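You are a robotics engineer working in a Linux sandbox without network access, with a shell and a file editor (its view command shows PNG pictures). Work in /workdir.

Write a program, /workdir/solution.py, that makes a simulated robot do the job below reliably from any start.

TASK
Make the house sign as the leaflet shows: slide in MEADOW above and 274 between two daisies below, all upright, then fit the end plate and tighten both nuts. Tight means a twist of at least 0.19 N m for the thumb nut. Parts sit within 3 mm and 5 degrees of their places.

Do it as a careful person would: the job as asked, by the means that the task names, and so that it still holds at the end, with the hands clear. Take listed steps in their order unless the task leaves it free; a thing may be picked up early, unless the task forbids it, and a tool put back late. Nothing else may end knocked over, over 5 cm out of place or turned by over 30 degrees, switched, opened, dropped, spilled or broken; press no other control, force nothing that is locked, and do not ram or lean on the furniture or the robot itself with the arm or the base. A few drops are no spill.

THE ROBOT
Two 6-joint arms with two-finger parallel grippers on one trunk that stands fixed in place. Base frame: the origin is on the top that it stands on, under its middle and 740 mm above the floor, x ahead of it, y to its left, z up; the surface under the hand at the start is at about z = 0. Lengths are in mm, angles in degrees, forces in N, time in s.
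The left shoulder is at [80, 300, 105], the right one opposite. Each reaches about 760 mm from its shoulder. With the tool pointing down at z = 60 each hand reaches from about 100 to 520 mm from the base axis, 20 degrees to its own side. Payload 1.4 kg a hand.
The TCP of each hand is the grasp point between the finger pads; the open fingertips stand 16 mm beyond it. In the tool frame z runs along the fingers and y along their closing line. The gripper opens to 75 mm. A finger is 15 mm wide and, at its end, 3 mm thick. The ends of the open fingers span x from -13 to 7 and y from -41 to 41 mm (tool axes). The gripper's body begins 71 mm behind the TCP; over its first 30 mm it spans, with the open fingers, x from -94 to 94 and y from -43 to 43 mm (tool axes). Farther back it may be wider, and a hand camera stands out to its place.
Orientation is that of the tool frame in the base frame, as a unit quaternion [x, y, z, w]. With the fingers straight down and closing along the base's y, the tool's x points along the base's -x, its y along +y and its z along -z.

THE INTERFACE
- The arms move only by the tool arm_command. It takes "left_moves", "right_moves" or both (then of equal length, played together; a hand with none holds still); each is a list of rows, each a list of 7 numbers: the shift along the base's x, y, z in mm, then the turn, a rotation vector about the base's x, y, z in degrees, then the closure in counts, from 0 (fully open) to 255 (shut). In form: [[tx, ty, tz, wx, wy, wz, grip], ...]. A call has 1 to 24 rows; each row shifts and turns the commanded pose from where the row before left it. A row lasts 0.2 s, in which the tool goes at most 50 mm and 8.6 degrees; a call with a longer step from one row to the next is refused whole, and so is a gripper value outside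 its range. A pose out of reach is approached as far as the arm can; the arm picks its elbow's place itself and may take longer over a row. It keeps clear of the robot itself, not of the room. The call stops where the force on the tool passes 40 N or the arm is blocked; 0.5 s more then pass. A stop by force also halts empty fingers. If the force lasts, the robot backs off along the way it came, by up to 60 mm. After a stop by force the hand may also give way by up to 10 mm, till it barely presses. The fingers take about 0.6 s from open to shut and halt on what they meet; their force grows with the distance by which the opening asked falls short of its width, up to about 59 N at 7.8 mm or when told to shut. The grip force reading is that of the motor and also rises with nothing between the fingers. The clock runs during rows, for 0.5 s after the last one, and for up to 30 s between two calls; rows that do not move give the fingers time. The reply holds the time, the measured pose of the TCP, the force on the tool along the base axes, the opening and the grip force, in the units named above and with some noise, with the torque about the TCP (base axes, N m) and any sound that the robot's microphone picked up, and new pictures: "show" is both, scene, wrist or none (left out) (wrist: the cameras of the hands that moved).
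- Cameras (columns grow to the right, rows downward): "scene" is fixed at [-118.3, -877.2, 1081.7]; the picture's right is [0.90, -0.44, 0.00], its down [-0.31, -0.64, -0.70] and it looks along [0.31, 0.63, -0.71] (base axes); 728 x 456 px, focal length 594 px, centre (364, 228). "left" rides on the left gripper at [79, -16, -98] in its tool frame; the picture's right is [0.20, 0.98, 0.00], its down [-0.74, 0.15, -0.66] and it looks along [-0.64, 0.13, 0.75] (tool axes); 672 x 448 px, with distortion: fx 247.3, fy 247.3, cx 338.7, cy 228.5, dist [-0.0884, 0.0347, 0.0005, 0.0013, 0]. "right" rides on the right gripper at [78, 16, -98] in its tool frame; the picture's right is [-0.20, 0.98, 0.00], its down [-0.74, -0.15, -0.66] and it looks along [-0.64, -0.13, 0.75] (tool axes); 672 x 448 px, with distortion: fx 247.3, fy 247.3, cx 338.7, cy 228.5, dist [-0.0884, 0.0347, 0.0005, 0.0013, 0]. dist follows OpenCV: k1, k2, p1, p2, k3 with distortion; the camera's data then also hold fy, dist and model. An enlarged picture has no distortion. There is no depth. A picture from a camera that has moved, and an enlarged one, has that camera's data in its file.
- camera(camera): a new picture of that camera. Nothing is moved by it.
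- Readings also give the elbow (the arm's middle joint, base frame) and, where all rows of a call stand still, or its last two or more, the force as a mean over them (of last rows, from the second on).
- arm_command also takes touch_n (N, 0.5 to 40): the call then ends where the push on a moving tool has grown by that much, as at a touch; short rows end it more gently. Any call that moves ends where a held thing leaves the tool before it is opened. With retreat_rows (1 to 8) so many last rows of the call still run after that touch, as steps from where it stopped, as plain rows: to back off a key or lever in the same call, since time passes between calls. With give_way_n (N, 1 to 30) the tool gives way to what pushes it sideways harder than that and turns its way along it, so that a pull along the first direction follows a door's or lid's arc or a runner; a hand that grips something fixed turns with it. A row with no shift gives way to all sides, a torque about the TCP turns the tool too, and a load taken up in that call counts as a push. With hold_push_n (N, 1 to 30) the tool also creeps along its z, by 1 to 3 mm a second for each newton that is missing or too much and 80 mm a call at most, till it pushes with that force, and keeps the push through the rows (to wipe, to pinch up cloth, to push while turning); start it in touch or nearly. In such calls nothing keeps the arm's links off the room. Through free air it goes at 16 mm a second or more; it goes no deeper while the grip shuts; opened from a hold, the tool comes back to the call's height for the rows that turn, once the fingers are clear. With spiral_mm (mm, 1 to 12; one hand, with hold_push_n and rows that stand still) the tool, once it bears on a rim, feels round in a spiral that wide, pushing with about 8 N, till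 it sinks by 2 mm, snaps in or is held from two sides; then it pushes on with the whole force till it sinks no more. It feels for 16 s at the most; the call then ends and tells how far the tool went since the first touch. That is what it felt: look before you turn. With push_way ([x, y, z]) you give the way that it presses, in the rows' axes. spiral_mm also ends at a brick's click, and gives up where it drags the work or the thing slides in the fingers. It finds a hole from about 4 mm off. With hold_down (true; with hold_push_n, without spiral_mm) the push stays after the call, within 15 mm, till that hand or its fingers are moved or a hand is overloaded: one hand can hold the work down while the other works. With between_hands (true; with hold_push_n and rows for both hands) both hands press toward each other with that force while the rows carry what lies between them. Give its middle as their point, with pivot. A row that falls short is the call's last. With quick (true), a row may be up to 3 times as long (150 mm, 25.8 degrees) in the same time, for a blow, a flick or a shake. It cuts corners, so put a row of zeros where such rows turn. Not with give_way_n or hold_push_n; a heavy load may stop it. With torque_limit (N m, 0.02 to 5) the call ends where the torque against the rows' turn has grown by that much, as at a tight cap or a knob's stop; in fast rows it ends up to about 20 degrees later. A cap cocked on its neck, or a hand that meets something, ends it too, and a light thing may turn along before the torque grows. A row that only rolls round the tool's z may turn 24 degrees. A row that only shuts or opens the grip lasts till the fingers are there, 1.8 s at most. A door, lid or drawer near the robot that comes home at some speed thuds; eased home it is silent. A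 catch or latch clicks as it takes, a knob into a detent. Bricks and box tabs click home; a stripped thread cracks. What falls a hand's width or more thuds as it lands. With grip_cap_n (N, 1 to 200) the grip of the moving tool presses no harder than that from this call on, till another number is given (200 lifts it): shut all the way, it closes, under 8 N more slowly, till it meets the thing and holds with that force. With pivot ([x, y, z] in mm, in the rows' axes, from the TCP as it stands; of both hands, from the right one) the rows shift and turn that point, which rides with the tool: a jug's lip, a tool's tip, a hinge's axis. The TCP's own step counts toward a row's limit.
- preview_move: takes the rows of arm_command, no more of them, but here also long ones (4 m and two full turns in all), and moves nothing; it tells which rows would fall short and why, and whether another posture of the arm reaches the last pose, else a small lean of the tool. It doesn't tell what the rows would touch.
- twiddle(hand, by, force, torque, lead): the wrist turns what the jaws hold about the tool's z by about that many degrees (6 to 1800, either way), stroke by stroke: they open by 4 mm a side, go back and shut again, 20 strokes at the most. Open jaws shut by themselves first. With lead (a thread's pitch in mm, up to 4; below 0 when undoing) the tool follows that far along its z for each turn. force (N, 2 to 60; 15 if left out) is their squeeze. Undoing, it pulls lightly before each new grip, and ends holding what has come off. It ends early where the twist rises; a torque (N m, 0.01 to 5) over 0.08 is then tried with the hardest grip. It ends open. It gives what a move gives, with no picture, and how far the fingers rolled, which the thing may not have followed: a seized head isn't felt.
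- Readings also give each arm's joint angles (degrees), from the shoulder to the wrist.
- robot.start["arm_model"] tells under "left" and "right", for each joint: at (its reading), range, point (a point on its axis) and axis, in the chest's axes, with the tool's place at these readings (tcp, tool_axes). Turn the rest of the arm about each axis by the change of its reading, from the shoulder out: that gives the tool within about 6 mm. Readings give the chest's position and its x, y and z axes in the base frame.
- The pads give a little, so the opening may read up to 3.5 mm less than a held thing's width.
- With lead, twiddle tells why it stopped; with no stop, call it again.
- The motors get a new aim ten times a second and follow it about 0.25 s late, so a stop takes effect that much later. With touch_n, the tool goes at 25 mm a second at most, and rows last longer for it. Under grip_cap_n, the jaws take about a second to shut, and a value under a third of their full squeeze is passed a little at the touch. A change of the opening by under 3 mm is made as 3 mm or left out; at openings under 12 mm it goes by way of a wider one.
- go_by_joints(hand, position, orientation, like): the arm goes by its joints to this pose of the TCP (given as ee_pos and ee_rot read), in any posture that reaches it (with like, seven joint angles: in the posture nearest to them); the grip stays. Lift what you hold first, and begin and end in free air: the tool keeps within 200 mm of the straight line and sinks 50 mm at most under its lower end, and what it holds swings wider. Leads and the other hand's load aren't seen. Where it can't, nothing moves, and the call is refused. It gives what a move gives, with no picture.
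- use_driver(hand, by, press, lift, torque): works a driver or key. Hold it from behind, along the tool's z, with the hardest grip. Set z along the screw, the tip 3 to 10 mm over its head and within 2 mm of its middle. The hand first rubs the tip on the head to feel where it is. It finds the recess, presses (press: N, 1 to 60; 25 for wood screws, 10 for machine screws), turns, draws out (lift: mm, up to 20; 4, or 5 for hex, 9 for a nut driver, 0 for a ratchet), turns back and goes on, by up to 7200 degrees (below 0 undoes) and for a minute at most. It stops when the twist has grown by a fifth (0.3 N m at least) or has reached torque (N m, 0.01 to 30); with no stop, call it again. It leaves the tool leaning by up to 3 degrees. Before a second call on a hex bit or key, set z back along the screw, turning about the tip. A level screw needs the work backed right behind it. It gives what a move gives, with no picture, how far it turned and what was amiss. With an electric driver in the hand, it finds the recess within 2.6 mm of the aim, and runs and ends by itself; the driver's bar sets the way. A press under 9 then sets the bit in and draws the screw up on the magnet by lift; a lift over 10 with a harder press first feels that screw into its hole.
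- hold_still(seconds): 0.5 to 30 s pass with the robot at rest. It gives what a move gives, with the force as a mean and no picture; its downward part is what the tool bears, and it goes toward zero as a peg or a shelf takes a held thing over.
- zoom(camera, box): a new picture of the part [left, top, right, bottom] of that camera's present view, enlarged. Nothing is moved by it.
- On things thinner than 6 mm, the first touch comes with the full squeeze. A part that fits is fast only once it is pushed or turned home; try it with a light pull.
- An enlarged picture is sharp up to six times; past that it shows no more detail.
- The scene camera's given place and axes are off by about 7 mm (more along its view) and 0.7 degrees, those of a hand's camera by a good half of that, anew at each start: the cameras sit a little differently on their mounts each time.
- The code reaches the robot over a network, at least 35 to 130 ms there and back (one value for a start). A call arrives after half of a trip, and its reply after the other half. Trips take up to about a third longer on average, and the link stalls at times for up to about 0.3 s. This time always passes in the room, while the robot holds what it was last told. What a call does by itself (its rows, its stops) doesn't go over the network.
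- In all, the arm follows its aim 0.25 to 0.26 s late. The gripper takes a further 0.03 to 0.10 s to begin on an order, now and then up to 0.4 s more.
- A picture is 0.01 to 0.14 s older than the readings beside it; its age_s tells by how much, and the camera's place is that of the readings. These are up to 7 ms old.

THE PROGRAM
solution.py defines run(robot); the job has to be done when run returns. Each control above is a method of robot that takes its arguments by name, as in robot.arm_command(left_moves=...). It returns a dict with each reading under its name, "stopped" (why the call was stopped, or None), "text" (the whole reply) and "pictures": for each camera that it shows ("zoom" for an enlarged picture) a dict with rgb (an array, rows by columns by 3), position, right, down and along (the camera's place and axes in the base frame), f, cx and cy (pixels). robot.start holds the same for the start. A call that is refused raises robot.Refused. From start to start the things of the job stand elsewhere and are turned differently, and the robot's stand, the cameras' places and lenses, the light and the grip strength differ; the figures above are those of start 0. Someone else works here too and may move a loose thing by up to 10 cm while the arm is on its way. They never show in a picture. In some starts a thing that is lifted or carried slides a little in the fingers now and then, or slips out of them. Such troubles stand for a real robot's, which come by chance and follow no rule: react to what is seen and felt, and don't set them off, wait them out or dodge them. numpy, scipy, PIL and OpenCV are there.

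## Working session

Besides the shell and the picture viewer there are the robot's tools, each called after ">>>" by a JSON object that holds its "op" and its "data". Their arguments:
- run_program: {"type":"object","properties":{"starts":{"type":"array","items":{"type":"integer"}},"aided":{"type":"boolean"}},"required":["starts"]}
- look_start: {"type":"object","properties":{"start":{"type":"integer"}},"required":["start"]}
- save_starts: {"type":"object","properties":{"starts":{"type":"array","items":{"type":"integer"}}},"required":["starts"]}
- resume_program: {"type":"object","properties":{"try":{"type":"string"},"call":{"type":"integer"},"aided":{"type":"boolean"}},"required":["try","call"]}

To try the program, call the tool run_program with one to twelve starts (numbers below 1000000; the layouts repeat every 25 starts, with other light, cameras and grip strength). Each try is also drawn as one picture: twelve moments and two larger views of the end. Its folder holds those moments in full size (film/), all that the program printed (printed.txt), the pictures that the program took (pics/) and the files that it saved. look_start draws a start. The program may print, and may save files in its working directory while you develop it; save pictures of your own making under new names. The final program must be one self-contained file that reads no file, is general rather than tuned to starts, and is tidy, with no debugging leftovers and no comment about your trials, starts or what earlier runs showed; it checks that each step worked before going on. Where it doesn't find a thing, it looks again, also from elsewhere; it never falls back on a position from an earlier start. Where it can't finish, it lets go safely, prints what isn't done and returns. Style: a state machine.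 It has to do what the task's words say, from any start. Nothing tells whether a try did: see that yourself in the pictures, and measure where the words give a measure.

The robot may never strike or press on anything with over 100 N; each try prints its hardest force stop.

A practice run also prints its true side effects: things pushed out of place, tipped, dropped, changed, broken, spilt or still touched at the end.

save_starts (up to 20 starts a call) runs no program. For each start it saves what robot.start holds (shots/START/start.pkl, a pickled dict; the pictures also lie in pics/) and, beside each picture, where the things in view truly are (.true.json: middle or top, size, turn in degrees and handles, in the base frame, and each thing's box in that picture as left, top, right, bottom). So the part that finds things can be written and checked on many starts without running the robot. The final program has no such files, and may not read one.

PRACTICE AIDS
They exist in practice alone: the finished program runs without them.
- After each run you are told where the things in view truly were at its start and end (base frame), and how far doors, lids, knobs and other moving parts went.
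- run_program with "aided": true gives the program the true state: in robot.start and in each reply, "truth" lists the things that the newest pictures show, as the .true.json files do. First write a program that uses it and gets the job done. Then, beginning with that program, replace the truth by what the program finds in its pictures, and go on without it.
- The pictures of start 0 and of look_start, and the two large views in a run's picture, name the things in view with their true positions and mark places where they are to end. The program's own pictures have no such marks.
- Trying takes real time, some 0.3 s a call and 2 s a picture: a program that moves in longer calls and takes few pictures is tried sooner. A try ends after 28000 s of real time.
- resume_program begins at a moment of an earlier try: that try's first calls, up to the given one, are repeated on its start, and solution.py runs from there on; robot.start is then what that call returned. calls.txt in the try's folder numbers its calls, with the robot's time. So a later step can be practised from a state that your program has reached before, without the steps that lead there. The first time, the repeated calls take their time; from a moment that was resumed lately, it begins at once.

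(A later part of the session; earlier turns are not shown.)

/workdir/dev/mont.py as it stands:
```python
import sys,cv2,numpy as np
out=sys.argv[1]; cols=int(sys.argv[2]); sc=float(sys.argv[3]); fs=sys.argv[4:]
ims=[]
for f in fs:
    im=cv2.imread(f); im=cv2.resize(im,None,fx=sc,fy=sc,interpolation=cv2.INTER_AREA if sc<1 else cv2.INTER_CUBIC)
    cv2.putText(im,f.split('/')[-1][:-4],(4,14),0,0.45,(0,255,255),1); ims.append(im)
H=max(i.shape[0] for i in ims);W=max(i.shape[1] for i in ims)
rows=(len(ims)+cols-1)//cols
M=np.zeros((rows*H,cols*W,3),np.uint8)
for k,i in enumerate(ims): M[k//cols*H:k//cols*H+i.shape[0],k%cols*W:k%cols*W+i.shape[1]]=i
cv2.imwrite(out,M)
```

```bash
cd /workdir; cat src/f_world.py
```

```text
# ---------------------------------------------------------------- what is known of the table

SYMMETRY = {"plate": 180, "nut": 0.001}
CELL = 5.0
MAP_X, MAP_Y = np.arange(-150, 850, CELL), np.arange(-900, 900, CELL)


def motions(T):
    """The six small motions of a frame, as rows of shift, spin and a point on the spin's axis."""
    return np.c_[np.kron(np.eye(2), T[:3, :3].T), np.tile(T[:3, 3], (6, 1))]


def felt_at(T, rows):
    """The twists that such motions give to a pose, as columns."""
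    shifts = rows[:, :3] + np.cross(np.radians(rows[:, 3:6]), T[:3, 3] - rows[:, 6:])
    return np.c_[shifts @ T[:3, :3], rows[:, 3:6] @ T[:3, :3]].T


class HandEye:
    """A hand camera at the moment of one picture."""
    UNSTEADY = np.array([1, 1, 1, 0.2, 0.2, 0.2])

    def __init__(self, arm):
        self.owner, self.q, self.terms, self.known_for = arm, arm.q, arm.error_terms(arm.q), None

    def camera(self):
        arm = self.owner
        if self.known_for is not arm.error:
            links = arm.footing() @ arm.chain(self.q + (self.terms * arm.error[:18].reshape(3, 6)).sum(0))
            tool = links[-1] @ twist(arm.error[18:24])
            joints = np.tile([motions(link)[3 + axis] for link, axis in zip(links, JOINT_AXES)], (3, 1))
            joints[:, 3:6] *= self.terms.reshape(18, 1)
            self.motions = np.vstack([joints, motions(tool), motions(shift(*arm.base))])
            self.pose, self.known_for = tool @ arm.mount, arm.error
        return self.pose


class SceneEye:
    """The fixed camera, with the error of its given pose."""
    UNSTEADY = np.array([1, 1, 3, 0.05, 0.05, 0.05])
    ERROR_MEAN, ERROR_SPREAD = np.zeros(6), np.array([6, 6, 12, 0.6, 0.6, 0.6])

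    def __init__(self, picture):
        axes = Rotation.from_matrix(np.c_[picture["right"], picture["down"], picture["along"]]).as_matrix()
        self.given, self.error, self.owner = pose(axes, picture["position"]), np.zeros(6), self
        self.motions = motions(self.given)

    def camera(self):
        return self.given @ twist(self.error)


class Mark:
    """A thing at one place of rest, with the fits that show it there."""

    def __init__(self, label, T):
        self.label, self.pose, self.sightings = label, flat(T[0, 3], T[1, 3], yaw_of(T)), []

    def facing(self, T):
        """Of the poses that look alike, the one nearest to T."""
        period = SYMMETRY.get(self.label, 360)
        return self.pose @ turn(2, period * np.round((yaw_of(T) - yaw_of(self.pose)) / period))

    def matches(self, T, within):
        return apart(self.pose, T) < within and abs(wrap(yaw_of(T) - yaw_of(self.facing(T)))) < 3 + within / 4

    def add(self, fit):
        wobble = felt_at(fit.pose, motions(fit.eye.camera())) * fit.eye.UNSTEADY
        floor = np.array([0.3, 0.3, 0.3 + 0.004 * length(fit.in_camera[:3, 3]), 0.3, 0.3, 0.1])
        spread = inv(fit.information + 1e-4 * np.eye(6)) + wobble @ wobble.T + np.diag(floor ** 2)
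        self.sightings = self.sightings[:20] + self.sightings[20:][-50:] + [(fit, inv(spread))]


class Perch(Mark):
    """A thing that lies on top of something or leans on it; it is of no use for the calibration."""

    def __init__(self, label, T):
        super().__init__(label, T)
        self.pose = T

    def add(self, fit):
        self.pose = fit.pose


def calibrate(owners, marks, rounds):
    """Adjust the errors of the arms and of the scene camera, and the marks, until all sightings agree."""
    edges = np.cumsum([0] + [len(owner.error) for owner in owners])
    parts, n = {owner: slice(a, b) for owner, a, b in zip(owners, edges, edges[1:])}, edges[-1]
    stiffness = np.concatenate([owner.ERROR_SPREAD for owner in owners]) ** -2.0
    for _ in range(rounds):
        A, followers = np.diag(stiffness), []
        b = stiffness * np.concatenate([owner.ERROR_MEAN - owner.error for owner in owners])
        for mark in marks:
            N, g = np.diag(np.r_[np.zeros(n), [1e-6] * 3]), np.zeros(n + 3)
            for fit, weight in mark.sightings:
                eye, seen = fit.eye, fit.pose
                T = mark.facing(seen)
                residual, J = untwist(inv(T) @ seen), np.zeros((6, n + 3))
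                J[:, parts[eye.owner]] = felt_at(T, eye.motions)
                J[:2, n:n + 2], J[5, n + 2] = -T[:2, :2].T, -1
                weighted = J.T @ weight / (1 + residual @ weight @ residual / 12)
                N, g = N + weighted @ J, g - weighted @ residual
            K = np.linalg.solve(N[n:, n:], np.c_[N[n:, :n], g[n:]])
            A, b = A + N[:n, :n] - N[:n, n:] @ K[:, :n], b + g[:n] - N[:n, n:] @ K[:, n]
            followers.append(K)
        step = np.linalg.solve(A, b)
        for owner in owners:
            owner.error = owner.error + step[parts[owner]]
        for mark, K in zip(marks, followers):
            dx, dy, dyaw = K[:, n] - K[:, :n] @ step
            mark.pose = shift(dx, dy) @ mark.pose @ turn(2, dyaw)


def disc(radius):
    size = 2 * round(radius / CELL) + 1
    return cv2.getStructuringElement(cv2.MORPH_ELLIPSE, (size, size))


def distance_to(mask):
    return CELL * cv2.distanceTransform(np.uint8(~mask), cv2.DIST_L2, cv2.DIST_MASK_PRECISE)


def cells(points):
    """Map indices of points."""
    return tuple(np.clip(np.round((points[..., k] - axis[0]) / CELL), 0, len(axis) - 1).astype(int)
                 for k, axis in enumerate((MAP_X, MAP_Y)))


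def footprint(T, half):
    local = (np.dstack(np.meshgrid(MAP_X, MAP_Y, indexing="ij")) - T[:2, 3]) @ levelled(T)[:2, :2]
    return (np.abs(local) < half).all(-1)


def mosaic(views, bare):
    """The table from above with colours counted from those of the `bare` cells, and where it is wood."""
    looks, wood = np.zeros((2, *bare.shape), np.float32)
    total = np.zeros((*bare.shape, 3), np.float32)
    for view in views:
        colour, seen = view.plan(inv(view.camera), MAP_X, MAP_Y)
        slant = np.hypot(MAP_X[:, None] - view.camera[0, 3], MAP_Y - view.camera[1, 3]) / view.camera[2, 3]
        seen &= slant < 2.4
        if (seen & bare).sum() > 150:
            colour[..., 2] += colour[..., 1] / 2
            colour -= np.median(colour[seen & bare], 0)
            weight = seen * (1 + slant ** 2) ** -1.5
            looks += weight
            total += weight[..., None] * np.clip(colour, -0.6, 0.6)
            wood += weight * ((np.abs(colour[..., 2] - 0.05) < 0.125) & (np.abs(colour[..., 0] + 0.12) < 0.58))
    plan = Plan(total / np.maximum(looks, 1e-6)[..., None], looks > 0, MAP_X, MAP_Y)
    return plan, cv2.medianBlur(np.uint8(wood > 0.35 * looks), 3) > 0


def morph(mask, operation, radius):
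    return cv2.morphologyEx(np.uint8(mask), operation, disc(radius)) > 0


def larger(mask, area):
    """The connected parts of a mask that cover more than an area."""
    _, parts, sizes, _ = cv2.connectedComponentsWithStats(np.uint8(mask))
    return mask & (sizes[parts, cv2.CC_STAT_AREA] * CELL ** 2 > area)


class Room:
    """Where the table is bare, and how high all that is not part of the job may stand.

    `heights` rise wherever no table is seen; `boards` holds the light things that lean away from the parts."""

    def __init__(self, plan, wood, world):
        arms, marks, things = world.arms, world.marks, world.covered(14)
        chest = np.mean([arm.base for arm in arms], 0)
        feet = np.any([footprint(shift(*place), half) for place, half in
                       [(chest, (70, 60))] + [(arm.footing()[:3, 3] + arm.base, (50, 110)) for arm in arms]], 0)
        stand = footprint(shift(chest[0] - 30, chest[1]), (110, 330)) | feet
        parts = cv2.connectedComponents(np.uint8(morph(wood | things, cv2.MORPH_OPEN, 12)))[1]
        table = np.isin(parts, parts[things]) & (parts > 0)
        tall = morph(larger(~table & ~stand, 12000), cv2.MORPH_CLOSE, 30) & ~things & ~stand
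        depth = distance_to(~tall) - distance_to(tall)
        self.heights = np.maximum(np.minimum(3 * (depth + 30), 12 * (depth + 6)), 10 * (~table & ~stand))
        among = np.zeros(wood.shape, np.uint8)
        places = np.c_[cells(np.array([mark.pose[:2, 3] for mark in marks]))[::-1]]
        cv2.fillConvexPoly(among, cv2.convexHull(places.astype(np.int32)), 1)
        self.table, self.afar = table, distance_to(among > 0)
        self.bare = table & ~feet & (self.heights < 1) & (self.afar < 45)
        light = plan.seen & (cv2.GaussianBlur(plan.colour[..., 0], (0, 0), 3) > -0.45)
        self.boards = self.slopes(tall, morph(larger(morph(tall & light, cv2.MORPH_OPEN, 30), 30000), cv2.MORPH_CLOSE, 80))

    def slopes(self, tall, light):
        """Heights that rise away from the parts over all that is broad and light and has table in front of it."""
        mask = tall & light
        edges = np.dstack(np.gradient(cv2.GaussianBlur(np.float32(mask), (0, 0), 4)))
        away = max(turn(2, np.arange(0, 360, 5))[:, :2, 0],
                   key=lambda way: (np.maximum(edges @ way, 0) ** 8 * np.exp(-self.afar / 80)).sum())
        steps = np.arange(1, 30)[:, None] * away
        fronted = np.any([ndimage.shift(self.table, 3 * step, order=0) for step in steps], 0)
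        mask = tall & morph(morph(mask & fronted, cv2.MORPH_OPEN, 40), cv2.MORPH_DILATE, 20)
        behind, heights = mask, 15.0 * mask
        for step in steps:
            behind = behind & ndimage.shift(mask, step, order=0, mode="nearest")
            heights += 2.1 * CELL * behind
        return cv2.dilate(heights, disc(10))

    def intrusion(self, points):
        """Mean depth of points (..., n, 3) under the heights."""
        return np.clip(self.heights[cells(points)] - np.maximum(points[..., 2], 0), 0, 200).mean(-1)

    def collision(self, points):
        """Greatest depth of points (..., n, 3) in the boards."""
        return np.maximum(self.boards[cells(points)] - np.maximum(points[..., 2], 0), 0).max(-1)


# How far a pose may differ from the expected one, along and about the thing's own axes.
ROUGH, LEVEL, NEAR, ASKEW = (10, 10, 25, 3, 3, 8), (10, 10, 8, 1.5, 1.5, 5), (8, 8, 4, 1, 1, 8), (8, 8, 10, 15, 15, 8)
STEADY, IN_CHANNEL = (5, 5, 2, 0.4, 0.4, 2), (8, 1.5, 0.5, 0.5, 0.5, 3)
ON_STUD, ON_STUDS = (1, 1, 5, 1, 1, 1), (1, 1, 5, 3, 8, 1)


class World:
    """The arms, the cameras, and the marks of all things that have been found."""

    def __init__(self, robot):
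        self.robot, self.arms = robot, [Arm(robot, "left"), Arm(robot, "right")]
        self.scene = SceneEye(robot.start["pictures"]["scene"])
        self.marks, self.former, self.last_seen = [], [], {}
        self.frame_label, self.room = "frame", None
        self.lenses = {arm: View(robot.start["pictures"][arm.name], None) for arm in self.arms}

    def look(self, arm=None, box=None):
        """A new view of a hand camera or of the scene camera, whole or a box of it enlarged."""
        name = arm.name if arm else "scene"
        reply = self.robot.camera(camera=name) if box is None else self.robot.zoom(camera=name, box=box)
        picture = reply["pictures"][name if box is None else "zoom"]
        if not arm:
            return View(picture, self.scene)
        view = View(picture, HandEye(arm))
        hide_hand(view, arm.mount, arm.gap)
        return view

    def look_around(self, arm, label, place):
        """Fits of the things of a kind around a place, on the table or on others, but not as pictures on a leaflet."""
        is_frame = label == self.frame_label
        for x, y, reach in [(0, 0, 140 + length(SHAPES[label].half)), *grid((-60, 60), (-60, 60), [90])]:
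            middle = place + (x, y)
            view = self.close_up(arm, apply(shift(*middle), corners(box(-reach, reach, -reach, reach, 0, 20))))
            for base in (0,) if is_frame else (0, 18):
                fits = find(view, label, middle, reach, LEVEL if is_frame else ASKEW, base)
                note("around", view, fits, *[f"{fit.label} {fit.pose[:3, 3]}" for fit in fits])
                for fit in fits:
                    pictured = self.room.heights[cells(fit.pose[:3, 3])] > 70 and fit.share < 0.92
                    if fit.label == label and not pictured and (label in WIDTHS or fit.share > 0.8):
                        yield fit

    def find_mount(self, arm, wide, close):
        """Find the camera's place on the hand from views of the open fingers, and mask them anew."""
        for view in wide + close:
            view.free[:] = 1
        nominal = nominal_mount(arm.side)
        mounts = [untwist(inv(nominal) @ T) for T in (find_mount(view, arm.side) for view in wide) if T is not None]
        if not mounts:
            raise Setback(f"the {arm.name} camera does not show its fingers")
        arm.mount, arm.error = nominal @ twist(np.median(mounts, 0)), arm.error.copy()
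        for view in wide + close:
            hide_hand(view, arm.mount, OPEN)

    def close_up(self, arm, points):
        """An enlarged view that holds some points, as far as the camera sees them."""
        lens = self.lenses[arm]
        uv = np.clip(lens.pixels(apply(inv(arm.tool() @ arm.mount), points)), 0, lens.size)
        half = np.clip((np.ptp(uv, axis=0) / lens.size).max(), 0.2, 0.9) * lens.size / 2
        middle = np.clip((uv.min(0) + uv.max(0)) / 2, half, lens.size - half)
        return self.look(arm, np.round(np.r_[middle - half, middle + half]).astype(int).tolist())

    @property
    def frame(self):
        return self.all(self.frame_label)[0]

    def all(self, label):
        return sorted((mark for mark in self.marks if mark.label == label), key=lambda mark: -len(mark.sightings))

    def record(self, fit, within):
        """Add a fit to the mark that it matches, or else to a new one."""
        mark = next((mark for mark in self.all(fit.label) if mark.matches(fit.pose, within)), None)
        if mark is None:
            mark = Mark(fit.label, fit.pose)
            self.marks.append(mark)
        mark.add(fit)
        return mark

    def record_close(self, fit):
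        """Record a fit that was made from near enough to tell whether the thing lies flat on the table."""
        if fit.pose[2, 3] > 6 or tilt_of(fit.pose) > 7:
            self.marks.append(Perch(fit.label, fit.pose))
        else:
            self.record(fit, 20)

    def retire(self, mark):
        """The thing has left this place; its sightings still serve the calibration."""
        if mark in self.marks:
            self.marks.remove(mark)
            self.last_seen[mark.label] = mark.pose
            self.former += [mark] * (len(mark.sightings) > 1)

    def close_frame(self):
        """From now on the frame is known with its end plate."""
        frame = self.frame
        self.frame_label = frame.label = "closed frame"

    def calibrate(self, rounds=2):
        calibrate([*self.arms, self.scene], [mark for mark in self.marks + self.former if mark.sightings], rounds)

    def take_in_tiles(self, views):
        """Find the tiles in views, calibrating as they come, and sort the fits anew at the end."""
        for view in views:
            for fit in find(view, "M", view.camera[:2, 3], 2.4 * view.camera[2, 3], ROUGH):
                self.record(fit, 50)
            self.calibrate()
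        fits = [fit for mark in self.marks if mark.label in WIDTHS for fit, _ in mark.sightings]
        self.marks = [mark for mark in self.marks if mark.label not in WIDTHS]
        for fit in sorted(fits, key=lambda fit: length(fit.in_camera[:3, 3])):
            if all(mark.matches(fit.pose, 35) for mark in self.marks if apart(mark.pose, fit.pose) < 35):
                self.record(fit, 35)
        self.calibrate(4)

    def covered(self, margin):
        return np.any([footprint(mark.pose, SHAPES[mark.label].half + margin) for mark in self.marks], 0)

    def take_in_others(self, plan, wood, views, label, count):
        """Mark the places on a plan that the views best bear out as a frame, a plate or a nut."""
        off_table = distance_to(morph(wood, cv2.MORPH_OPEN, 12)) > SHAPES[label].half.min() + 20
        places = plan.without(self.covered(3) | off_table).spot(label)
        table = [[fit_thing(view, label, place, LEVEL) for place in places] for view in views]
        borne = [list(filter(None, fits)) for fits in zip(*table) if any(fit and fit.share > 0.82 for fit in fits)]
        for fits in sorted(borne, key=lambda fits: -sum(fit.share - 0.6 for fit in fits))[:count]:
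            mark = Mark(label, max(fits, key=lambda fit: fit.count).pose)
            self.marks.append(mark)
            for fit in fits:
                if mark.matches(fit.pose, 20):
                    mark.add(fit)
        self.calibrate()

    def draw_map(self, views, labels):
        """From a mosaic of views, find the things that are no tiles, and the room."""
        tiles = [mark for mark in self.marks if mark.label in WIDTHS]
        if not tiles:
            raise Setback("no tile has been found")
        near, on = (np.any([footprint(tile.pose, reach) for tile in tiles], 0) for reach in (70, 40))
        plan, wood = mosaic(views, near & ~on)
        for label in labels:
            missing = (2 if label == "nut" else 1) - len(self.all(label))
            if missing > 0:
                self.take_in_others(plan, wood, views, label, missing)
        self.room = Room(plan, wood, self)


def inside(mark, T, margin):
    """Whether a pose lies over a thing's footprint."""
    return (np.abs((inv(levelled(mark.pose)) @ T)[..., :2, 3]) < SHAPES[mark.label].half + margin).all(-1)
```

```bash
cd /workdir; grep -n -B14 -A12 "not seen in the frame" runs/031_start10/log.txt | cut -c1-170 | head -70; echo; sed -n '375,425p' runs/031_start8/log.txt | cut -c1-170
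```

```text
83-frame v019 0.99/401 [ 0.2 -0.5  0.8 -0.1 -0.1  0.1]
84-lowered [-0.   0.2  0.3] 0.13 [-0.9, 0.8, -0.3]
85--- check_tile A #167 309s
86-frame v020 0.98/323 [ 0.1  0.3  0.4  0.1  0.1 -0.1]
87-inspect v021 0.97/104 [127.6  32.7  12.9  -1.    0.2  -0. ] left 0
88--- slide_tile A #170 311s
89-lowered [0.1 0.6 0.6] 0.07 [0.9, -1.0, 1.0]
90-push 130.60 [0.3 0.3 0.1] [-0.7, -1.3, -0.3]
91-push 116.06 [ 0.4  1.8 -0.1] [-1.7, -1.2, 1.0]
92-push 101.53 [ 1.7  2.2 -0.4] [-0.4, -1.5, -0.8]
93-push 87.00 [0.8 1.4 0.4] [-0.4, -1.6, 0.6]
94--- check_tile A #179 320s
95-frame v022 0.97/284 [-0.5  0.6  0.7  0.1 -0.2 -0.2]
96-inspect v023 None None left 0
97:SETBACK the A tile is not seen in the frame
98--- recover A #182 323s
99--- choose A #182 323s
100--- check_tile A #182 323s
101-frame v024 0.90/199 [ 1.1  1.1  0.4  0.1 -0.1  0.2]
102-inspect v025 None None left -15
103:SETBACK the A tile is not seen in the frame
104--- recover A #185 326s
105--- choose A #185 326s
106--- search A #185 326s
107-around v026 0.88/82 D [307.8 367.3   2.7]
108-around v027 0.83/108 A [153.3 494.6  10.9]
109--- choose A #188 330s
110--- check_tile A #188 330s
111-frame v028 0.93/311 [0.5 0.6 0.1 0.3 0.1 0.1]
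112-inspect v029 1.00/67 [72.5 32.7 11.   1.3  0.4  0.2] left -15
113--- advance A #191 335s
114--- choose D #191 335s
115-grip left 55.00 0 3.15 [310.7 366.6   0. ]

-- grasp plate #523 713s
lowered [-0.6  0.3 -0.2] 0.21 [-0.3, -0.7, 0.3]
gap 13.50 14
-- carry plate #528 717s
to True [131.    0.   17.7] 0.00
-- lay_plate plate #529 720s
hold v092 0.94/98 [ 0.6 -1.   1.2  0.3 -0.   0. ]
frame v093 0.93/312 [-0.  -0.6  0.1  0.2 -0.  -0.2]
over [0.4 0.3 0.1] 0.21
lowered [ 0.5  0.6 -1.4] 0.25 [-0.6, 0.3, -1.8]
lowered [0.3 0.3 9.6] 0.10 [3.9, -1.5, 8.8]
SETBACK the end plate does not go down on the studs
-- recover plate #538 730s
-- choose plate #540 732s
-- carry plate #540 732s
to True [131.    0.   17.7] 0.00
-- lay_plate plate #540 732s
hold v094 0.99/102 [-0.  -0.   0.1 -0.  -0.1  0. ]
frame v095 0.93/315 [-1.3  0.2  0.3  0.2 -0.   0.1]
over [-0.7  0.1 -1.1] 0.19
lowered [ 0.8 -0.1 -0.5] 0.36 [0.3, -0.1, -0.8]
lowered [0.9 0.5 9.4] 0.14 [4.6, -1.9, 7.7]
SETBACK the end plate does not go down on the studs
-- recover plate #549 742s
-- choose plate #551 744s
-- carry plate #551 744s
to True [131.    0.   17.7] 0.00
-- lay_plate plate #551 745s
hold v096 0.95/98 [-0.   0.   0.   0.2 -0.1  0.1]
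frame v097 0.95/321 [-1.3  0.2  0.2  0.2  0.   0. ]
over [-0.1  0.4  0.2] 0.08
lowered [ 0.  -0.1  7.4] 0.25 [2.5, 0.0, 4.6]
lowered [ 0.  -0.2 -0.4] 0.14 [-0.5, 0.7, -1.5]
lowered [-0.1 -0.3  9.5] 0.09 [2.4, -2.1, 6.6]
SETBACK the end plate does not go down on the studs
-- recover plate #561 763s
-- choose plate #563 766s
-- carry plate #563 766s
to False [300. -75.   0.] 120.00
-- put_down plate #564 770s
hold v098 1.00/103 [ 0.  -0.  -0.1  0.  -0.   0. ]
lowered [-2.  -0.2  1.2] 0.57 [-1.2, 0.6, 1.0]
-- choose plate #570 775s
grip left 14 0 0.24 [297.8 -75.1   0. ]
-- approach plate #570 775s
measure v099 1.00/162
at [ 0.1 -0.5  0.   0.   0.   0.2]
-- grasp plate #573 777s
lowered [-0.9  0.   0.2] 0.15 [-0.3, -1.0, 0.8]
gap 13.50 14
-- carry plate #578 781s
```

```bash
cd /workdir; sed -n '225,250p' runs/031_start26/log.txt | cut -c1-170; grep -n -B12 -A8 "not seen in the frame" runs/029_start1/log.txt | cut -c1-170 | head -40; cat dev/reg.py; cat dev/dump.py
```

```text
measure v051 1.00/142
at [-0.7 -0.1 -0.3  0.   0.   0.2]
-- grasp daisy #322 488s
lowered [0.7 0.1 0.1] 0.22 [0.2, 0.2, -0.3]
gap 40.70 42.00
-- carry daisy #326 492s
to True [130.9 -33.2  14.4] 0.00
-- lay_tile daisy #327 495s
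hold v052 0.99/93 [-0.4 -0.5 -0.4  0.1  0.1  0.1]
frame v053 None None
SETBACK the frame is not seen where it was
-- recover daisy #329 497s
-- choose daisy #331 499s
-- search daisy #331 499s
around v054
around v055
around v056
around v057
around v058
around v059 0.71/311 frame [280.6 334.8   1.2]
around v060
around v061
around v062
around v063
around v064
around v065
19--- check_tile M #91 342s
20-frame v004 0.97/378 [ 1.1  1.   1.5  0.1 -0.1 -0. ]
21-inspect v005 1.00/95 [125.7  33.3  11.4  -0.2   0.5   0.1] left 0
22--- slide_tile M #94 345s
23-lowered [ 0.8 -0.5 -0.1] 0.19 [0.8, -1.3, -0.5]
24-push 129.13 [ 1.5  1.6 -0.3] [1.3, -0.7, 0.9]
25-push 115.08 [1.5 0.8 0.4] [1.8, -0.8, -0.4]
26-push 101.04 [ 1.1 -0.7  0.4] [0.1, -0.1, -0.2]
27-push 87.00 [1.5 0.2 1.6] [2.6, -0.8, -0.6]
28--- check_tile M #104 352s
29-frame v006 1.00/448 [-1.5 -0.4  1.2 -0.3  0.   0.2]
30-inspect v007 None None left 0
31:SETBACK the M tile is not seen in the frame
32--- recover M #107 355s
33--- choose M #107 355s
34--- check_tile M #107 355s
35-frame v008 0.98/433 [-0.4  0.6  0.2  0.  -0.1  0.1]
36-inspect v009 1.00/48 [75.1 33.2 14.1  0.  -0.1  0.2] left -15
37--- advance M #110 359s
38--- choose E #110 359s
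39-grip left 35.00 0 0.06 [148.6 548.    0. ]
--
277--- slide_tile W #409 681s
278-lowered [-1.3  0.4  0.1] 0.18 [0.1, 0.9, 1.3]
279-push 121.51 [13.2 -1.1  0.4] [0.4, -4.7, -2.3]
280--- check_tile W #415 685s
281-frame v068 0.98/572 [-0.3  0.5  0.1  0.2 -0.1  0.2]
282-inspect v069 0.99/71 [117.4  31.2  15.5  -4.9   9.3  12.3] left -15
283--- slide_tile W #418 688s
284-lowered [-0.8  0.8 -0.1] 0.05 [0.3, -0.2, -0.1]
285-push 121.41 [13.  -1.4  0.4] [0.6, -4.4, -0.2]
286--- check_tile W #424 692s
287-frame v070 0.96/576 [-0.3  0.5  0.   0.2 -0.   0. ]
288-inspect v071 None None left -15
289:SETBACK the W tile is not seen in the frame
290--- recover W #427 695s
291--- choose W #427 695s
292--- give_up W #427 695s
293--- finish W #427 695s
import sys,pickle,glob; sys.path.insert(0,'/workdir/dev')
from sol import *
import sol
np.set_printoptions(precision=1,suppress=True,linewidth=200)
class Eye:
    def __init__(s,T): s.T=T
    def camera(s): return s.T
def cases(fn=None,caller=None,runs='*'):
    for f in sorted(glob.glob(f'/workdir/tmp/reg/{runs}.pkl')):
        for c in pickle.load(open(f,'rb')):
            if fn in (None,c['fn']) and caller in (None,c['caller']):
                c['run']=f.split('/')[-1][:-4]; yield c
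def view_of(c):
    v=View(c['pic'],Eye(c['camera'])); v.free=np.unpackbits(c['free'])[:v.free.size].reshape(v.free.shape); v.rgb=c['pic']['rgb']; return v
def draw(v,fits,scale=1.2):
    im=cv2.resize(v.rgb[:,:,::-1],None,fx=scale,fy=scale,interpolation=cv2.INTER_CUBIC)
    for f in fits:
        if f and f.detail:
            for p,g in zip(v.pixels(apply(f.in_camera,f.detail[0][:,:3])),f.detail[2]): cv2.circle(im,tuple(int(x) for x in ((p+.5)*scale-.5)*8),7,(0,255,0) if g else (0,0,255),-1,cv2.LINE_AA,3)
    return im
def sheet(ims,cols=2,name='/workdir/tmp/m.png'):
    ims=ims+[ims[0]*0]*(-len(ims)%cols); cv2.imwrite(name,np.vstack([np.hstack(ims[i:i+cols]) for i in range(0,len(ims),cols)]))
"""replay a run with its own solution and dump the inputs of the close-range fits"""
import sys,os,pickle,json; sys.path.insert(0,'/workdir/dev')
import numpy as np, harness, types
run=sys.argv[1]; os.makedirs('/tmp/rp',exist_ok=True); os.chdir('/tmp/rp')
m=types.ModuleType('rp'); sys.modules['rp']=m; exec(open(f'/workdir/runs/{run}/solution.py').read(),m.__dict__)
m.DEV={}; m._save=lambda s:None; m.note=lambda *a:None; out=[]; R=harness.Replay(run)
def wrap(name):
    f=getattr(m,name)
    def g(view,*a,**k):
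        r=f(view,*a,**k); caller=sys._getframe(1).f_code.co_name
        if caller in ('measure_frame','set_nut','inspect','measure_hold','approach'):
            out.append(dict(fn=name,caller=caller,call=R.count,pic=dict(rgb=view.rgb,f=view.focal[0],cx=view.centre[0]+.5,cy=view.centre[1]+.5),free=np.packbits(view.free),camera=view.camera,args=a,kw=k,res=r and (r.in_camera,r.share,r.count)))
        return r
    setattr(m,name,g)
for n in ('fit_slab','fit_stud','fit_known','fit_held'): wrap(n)
try: m.run(R)
except SystemExit as e: print(e)
pickle.dump(out,open(f'/workdir/tmp/reg/{run}.pkl','wb')); print(run,len(out))
```

```bash
cd /workdir/dev; D=../runs/031_start10/dbg; E=../runs/031_start8/dbg; python mont.py ../tmp/m.png 3 0.75 $D/v022_frame.jpg $D/v023_inspect.jpg $D/v025_inspect.jpg ../runs/029_start1/dbg/v007_inspect.jpg $E/v092_hold.jpg $E/v093_frame.jpg ../runs/031_start26/dbg/v053_frame.jpg ../runs/031_start26/dbg/v059_around.jpg ../runs/031_start26/dbg/v057_around.jpg; sed -n '425,445p' ../runs/031_start8/log.txt | cut -c1-170;  sed -n '250,275p' ../runs/031_start26/log.txt | cut -c1-170; grep -n -A6 "slide_tile daisy" ../runs/031_start8/log.txt | tail -30 | cut -c1-170; grep -n "inspect" ../runs/031_start8/log.txt | cut -c1-150 | sed -n '10,30p'
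```

```text
-- carry plate #578 781s
to True [131.    0.   17.7] 0.00
-- lay_plate plate #579 784s
hold v100 0.96/99 [ 0.6 -1.1 -0.2  0.1  0.   0.2]
frame v101 0.95/323 [ 1.7  0.9  0.6 -0.   0.   0.5]
over [ 0.1  0.1 -0.2] 0.17
lowered [-0.9  0.6 -0.8] 0.39 [-0.4, -0.3, -0.8]
lowered [-1.4  1.4  1.7] 0.67 [-0.1, 0.1, 0.3]
-- check_plate plate #590 796s
frame v102 0.92/325 [-1.   0.4  0.1  0.2 -0.1  0.1]
inspect v103 0.96/123 [131.8  -0.6  18.2   0.1  -0.2   0.4] left 0
-- advance plate #592 798s
-- choose nut #592 798s
grip left 24.50 0 1.45 [446.2 384.2   0. ]
-- approach nut #592 800s
measure v104 0.95/91
at [-0.9  0.1  0.3  0.   0.  -0. ]
-- grasp nut #595 803s
lowered [0.2 0.1 2.3] 0.14 [0.5, -1.3, 0.8]
gap 23.60 24.50
-- carry nut #600 807s
around v065
around v066
around v067
around v068
around v069 0.77/380 0.71/340 frame [280.9 277.8   0.7] frame [280.4 308.6   0.2]
around v070
around v071
around v072
around v073
around v074
around v075
around v076
around v077
around v078
around v079 0.73/233 frame [283.1 261.3   0.8]
around v080
around v081
around v082
around v083
around v084
around v085
around v086
around v087
around v088
around v089 0.71/307 frame [283.7 249.7   1. ]
around v090
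209:-- slide_tile daisy #329 506s
210-lowered [ 0.4 -0.6 -0.2] 0.02 [0.9, -0.3, 0.4]
211-push 138.73 [2.1 1.6 0.4] [2.3, -0.9, -0.9]
212-push 125.80 [3.2 2.  1.1] [1.1, -0.8, 0.2]
213-push 112.86 [3.6 1.7 1.2] [0.9, -0.9, -0.2]
214-push 99.93 [ 4.8 -0.   1.2] [0.9, -2.2, -0.4]
215-push 87.00 [3.9 1.2 1.2] [1.5, -1.9, 0.6]
--
359:-- slide_tile daisy #506 693s
360-lowered [-0.2  0.6  0.5] 0.15 [-0.6, -0.9, 1.1]
361-push 140.42 [0.1 2.  3.1] [1.5, -1.7, 0.0]
362-push 127.07 [2.  2.2 2.6] [0.5, -1.3, 0.1]
363-push 113.71 [3.2 2.3 2.6] [0.2, -2.5, 1.2]
364-push 100.36 [3.6 1.5 2.7] [2.0, -2.6, 0.8]
365-push 87.00 [10.2  2.3  2.9] [1.6, -4.4, 0.2]
163:inspect v039 0.94/62 [78.2 33.6 14.3  0.  -0.   0.1] left 0
181:inspect v044 1.00/98 [125.3  33.1  13.3   0.8  -0.4  -0.1] left 0
190:inspect v046 0.96/66 [85.3 33.2 14.3  0.  -0.   0.2] left 0
208:inspect v051 0.95/105 [130.7 -32.4  12.   -0.    0.8   0.2] left 0
218:inspect v053 1.00/71 [ 73.  -33.7  13.9  -0.   -0.2   0. ] left 0
249:inspect v060 0.96/108 [129.9 -32.4  12.3  -0.1   0.7   0.3] left 0
258:inspect v062 0.93/67 [ 71.6 -33.   14.1   0.1  -0.1   0.1] left 0
276:inspect v067 0.97/111 [131.  -35.7  14.4  -4.2  -0.1  -0.5] left 0
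294:inspect v072 0.96/108 [131.7 -31.8  11.7  -0.4   2.3  -0.2] left 0
304:inspect v074 1.00/71 [ 73.2 -33.6  14.1   0.1  -0.   -0.2] left 0
322:inspect v079 0.98/139 [129.7 -31.9  12.   -0.5  -0.2  -0. ] right 15
331:inspect v081 1.00/80 [ 74.2 -32.3  14.    0.1   0.1   0.1] right 15
358:inspect v088 0.95/106 [132.8 -32.2  11.8   0.4   1.4   0. ] left 0
368:inspect v090 1.00/72 [ 82.8 -32.9  14.1   0.   -0.    0.3] left 0
435:inspect v103 0.96/123 [131.8  -0.6  18.2   0.1  -0.2   0.4] left 0
456:inspect v109 0.97/93 [131.1  67.   32.7   0.1   0.  -60. ] left 0
481:inspect v111 1.00/97 [131.2  67.3  26.3  -0.    0.1   0. ] left 0
489:inspect v113 1.00/96 [131.3  67.   25.7   0.    0.1   0. ] left 0
509:inspect v119 0.99/95 [ 132.3  -66.9   32.4   -0.4   -0.  -120. ] left 0
534:inspect v121 0.97/93 [132.4 -66.9  26.6  -0.2   0.2   0. ] left 0
546:inspect v123 0.97/93 [132.3 -67.1  26.6  -0.2   0.2   0. ] left 0
```

View /workdir/tmp/m.png

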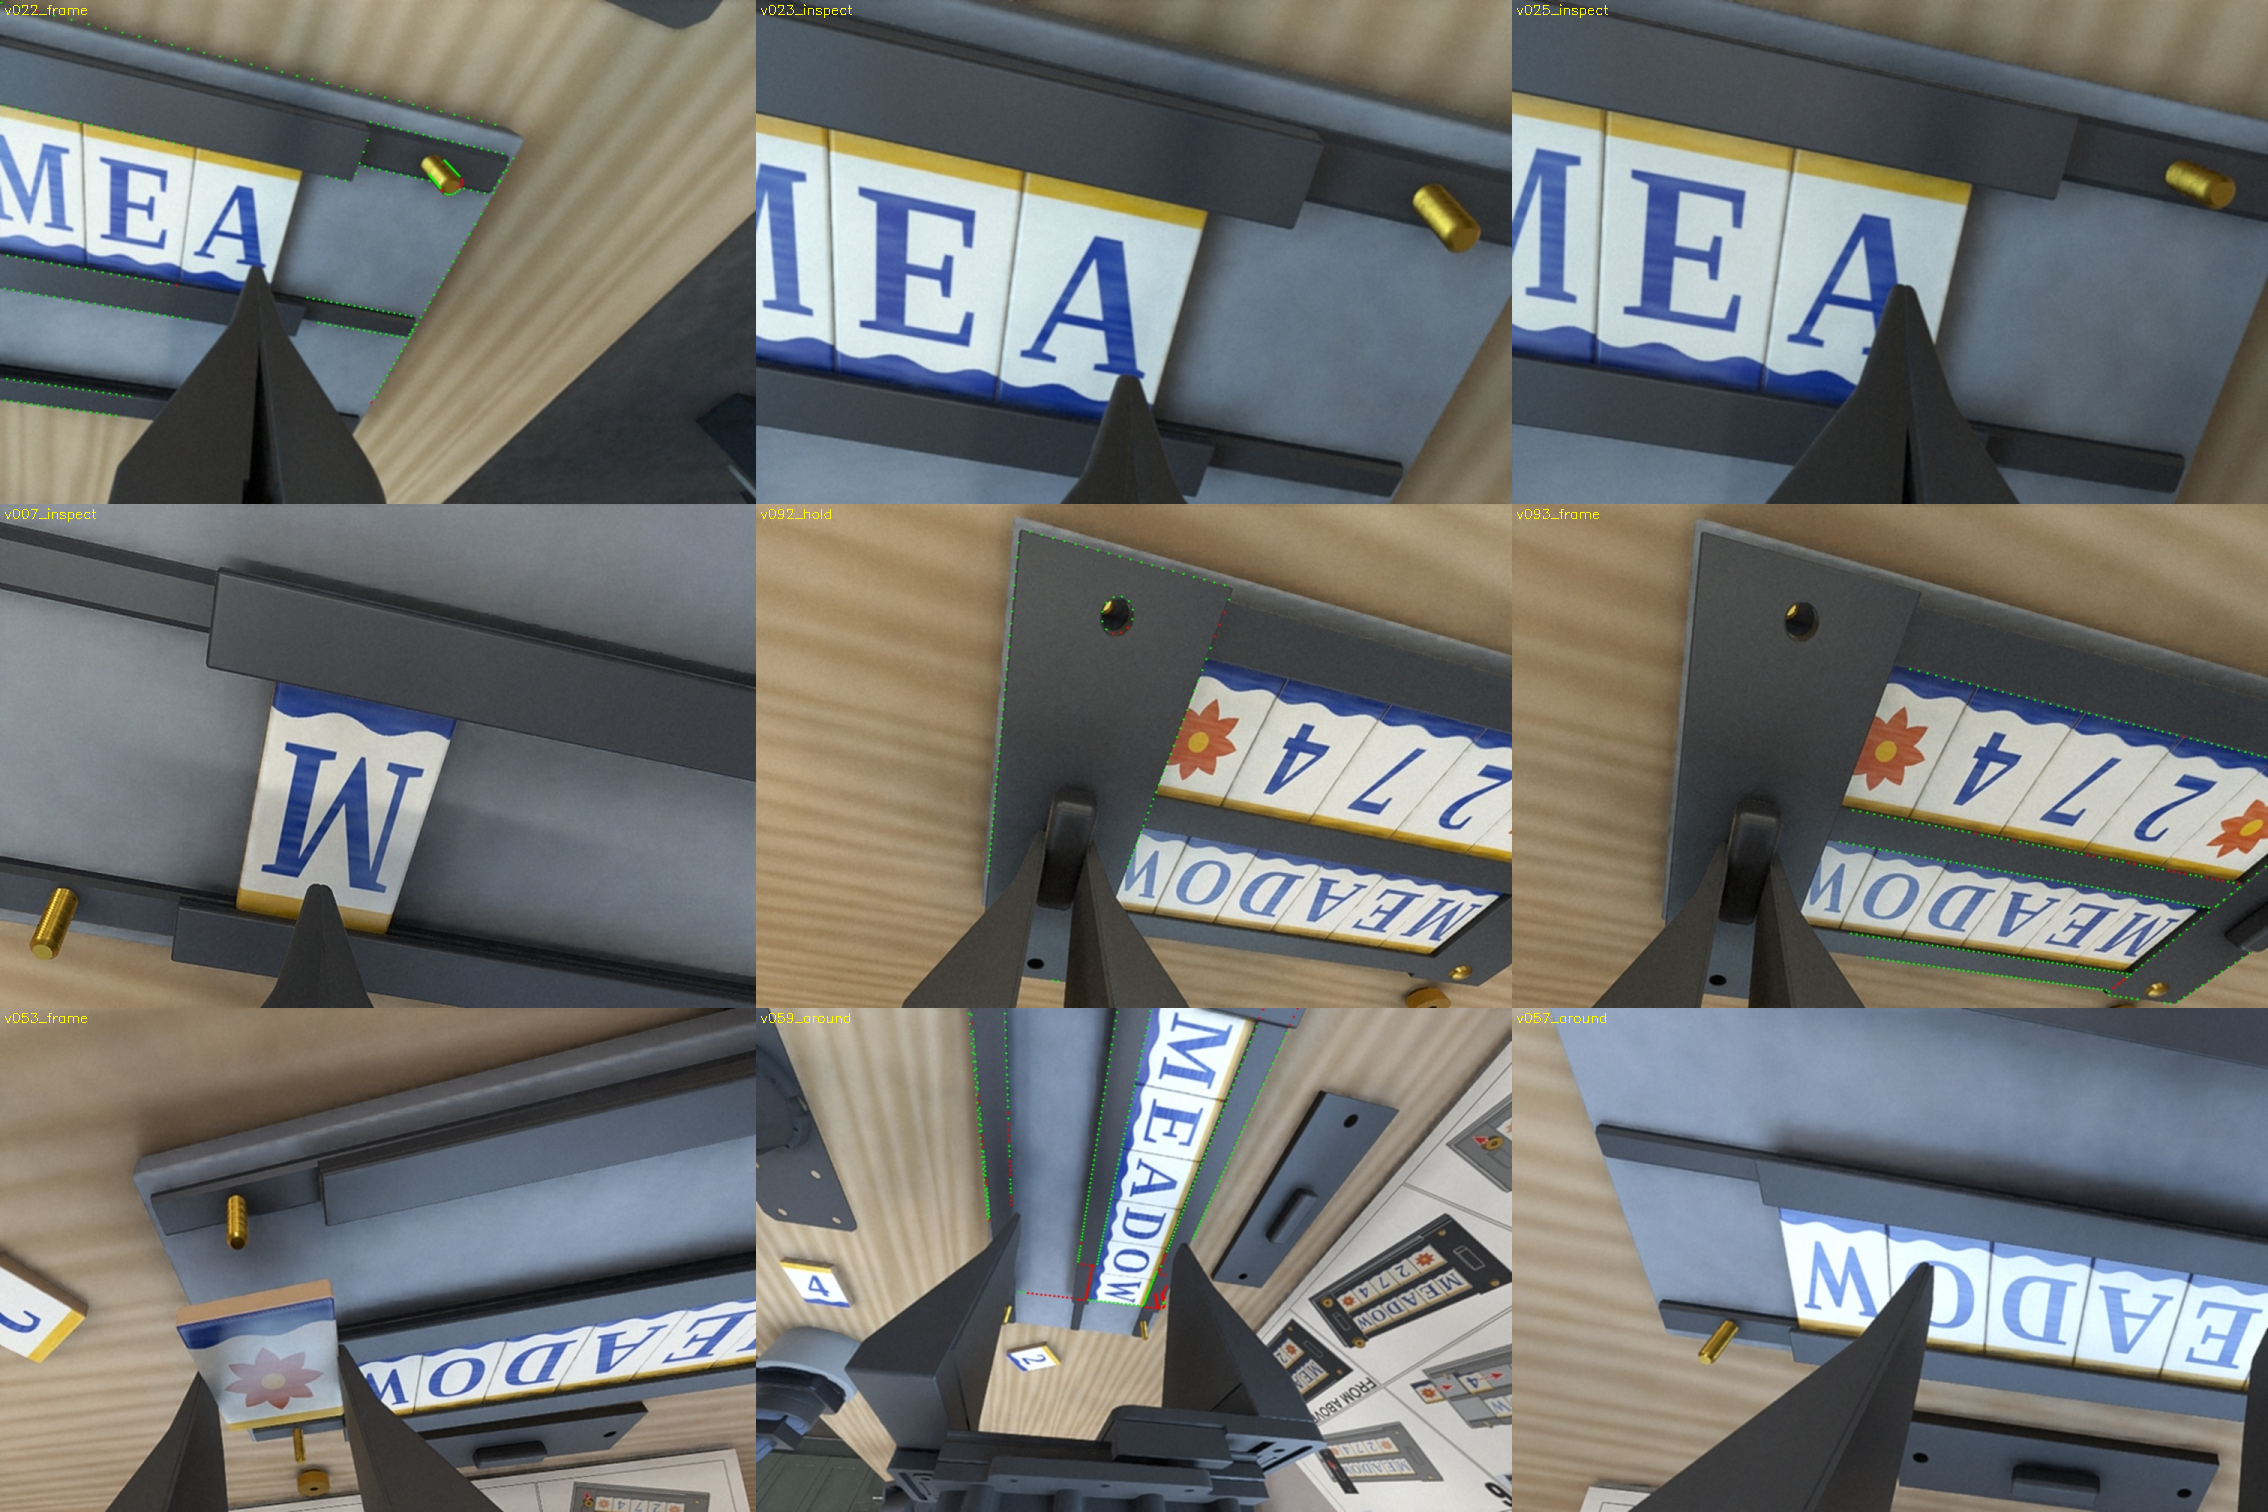

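```bash
cd /workdir; grep -n "around\|^-- \(search\|choose\|carry\)" runs/031_start26/log.txt | sed -n '20,110p' | cut -c1-150 | awk 'NF>2'; ls tmp/reg; cat dev/ed.py
```

```text
195:-- choose W #291 450s
203:-- carry W #297 457s
222:-- choose daisy #319 481s
230:-- carry daisy #326 492s
237:-- choose daisy #331 499s
238:-- search daisy #331 499s
244:around v059 0.71/311 frame [280.6 334.8   1.2]
254:around v069 0.77/380 0.71/340 frame [280.9 277.8   0.7] frame [280.4 308.6   0.2]
264:around v079 0.73/233 frame [283.1 261.3   0.8]
274:around v089 0.71/307 frame [283.7 249.7   1. ]
022_start0.pkl
022_start18.pkl
022_start2.pkl
022_start5.pkl
024_start0.pkl
024_start12.pkl
024_start5.pkl
027_start3.pkl
029_start1.pkl
029_start4.pkl
029_start6.pkl
029_start7.pkl
def sub(f,a,b):
    f='/workdir/src/'+[n for n in __import__('os').listdir('/workdir/src') if n.startswith(f)][0]
    s=open(f).read(); assert s.count(a)==1,(f,a,s.count(a)); open(f,'w').write(s.replace(a,b))
def between(f,a,b,new):
    f='/workdir/src/'+[n for n in __import__('os').listdir('/workdir/src') if n.startswith(f)][0]
    s=open(f).read(); assert s.count(a)==1,(f,a,s.count(a)); i=s.index(a); j=s.index(b,i); open(f,'w').write(s[:i]+new+s[j:])
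```

```bash
cd /workdir/dev; for r in 031_start9 031_start10 031_start26 031_start8 031_start36; do [ -f ../tmp/reg/$r.pkl ] || (timeout 550 python dump.py $r > ../tmp/dump_$r.txt 2>&1 &) ; done; sleep 240; cat ../tmp/dump_031*.txt; ls -la ../tmp/reg
```

```text
total 1166608
drwxr-xr-x  2 agent agent      4096 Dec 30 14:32 .
drwxr-xr-x 10 agent agent      4096 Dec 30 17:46 ..
-rw-r--r--  1 agent agent 137466584 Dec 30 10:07 022_start0.pkl
-rw-r--r--  1 agent agent 105530650 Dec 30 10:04 022_start18.pkl
-rw-r--r--  1 agent agent 110276120 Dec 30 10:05 022_start2.pkl
-rw-r--r--  1 agent agent   9416032 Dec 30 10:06 022_start5.pkl
-rw-r--r--  1 agent agent 100822729 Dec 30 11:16 024_start0.pkl
-rw-r--r--  1 agent agent  86621579 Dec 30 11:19 024_start12.pkl
-rw-r--r--  1 agent agent 104589128 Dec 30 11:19 024_start5.pkl
-rw-r--r--  1 agent agent 114946730 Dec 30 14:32 027_start3.pkl
-rw-r--r--  1 agent agent  66849995 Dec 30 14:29 029_start1.pkl
-rw-r--r--  1 agent agent 106472181 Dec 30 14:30 029_start4.pkl
-rw-r--r--  1 agent agent 116829227 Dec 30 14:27 029_start6.pkl
-rw-r--r--  1 agent agent 134717192 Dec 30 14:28 029_start7.pkl
```

```bash
cd /workdir; cat tmp/dump_031*.txt; ls -la tmp/reg | tail -8; ps aux | grep dump.py | head; df -h /workdir | tail -1; free -g; sed -n '275,300p' runs/031_start26/log.txt | cut -c1-150
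```

```text
The sign is assembled and both nuts are tight.
031_start10 114
The sign is assembled and both nuts are tight.
031_start36 120
The sign is assembled and both nuts are tight.
031_start8 122
Stopped, since the fingers met something on the way down. Not in place: the W tile, the daisy tile, the 2 tile, the 7 tile, the 4 tile, the daisy tile, the end plate, a thumb nut, a thumb nut
031_start9 62
-rw-r--r--  1 agent agent  66849995 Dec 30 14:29 029_start1.pkl
-rw-r--r--  1 agent agent 106472181 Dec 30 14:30 029_start4.pkl
-rw-r--r--  1 agent agent 116829227 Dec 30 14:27 029_start6.pkl
-rw-r--r--  1 agent agent 134717192 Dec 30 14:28 029_start7.pkl
-rw-r--r--  1 agent agent 105529892 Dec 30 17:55 031_start10.pkl
-rw-r--r--  1 agent agent 111179122 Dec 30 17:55 031_start36.pkl
-rw-r--r--  1 agent agent 113062822 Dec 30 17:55 031_start8.pkl
-rw-r--r--  1 agent agent  58376277 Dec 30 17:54 031_start9.pkl
agent    10690  0.0  0.0   4320  2648 ?        S    17:56   0:00 grep dump.py
/dev/vda        252G   13G   69G  16% /
               total        used        free      shared  buff/cache   available
Mem:               3           0           3           0           0           3
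Swap:              0           0           0
around v090
around v091
around v092
around v093
around v094
around v095
around v096
around v097
around v098
around v099
around v100
around v101
around v102
around v103
around v104
around v105
around v106
around v107
around v108
around v109
around v110
around v111
around v112
around v113
around v114
around v115
```

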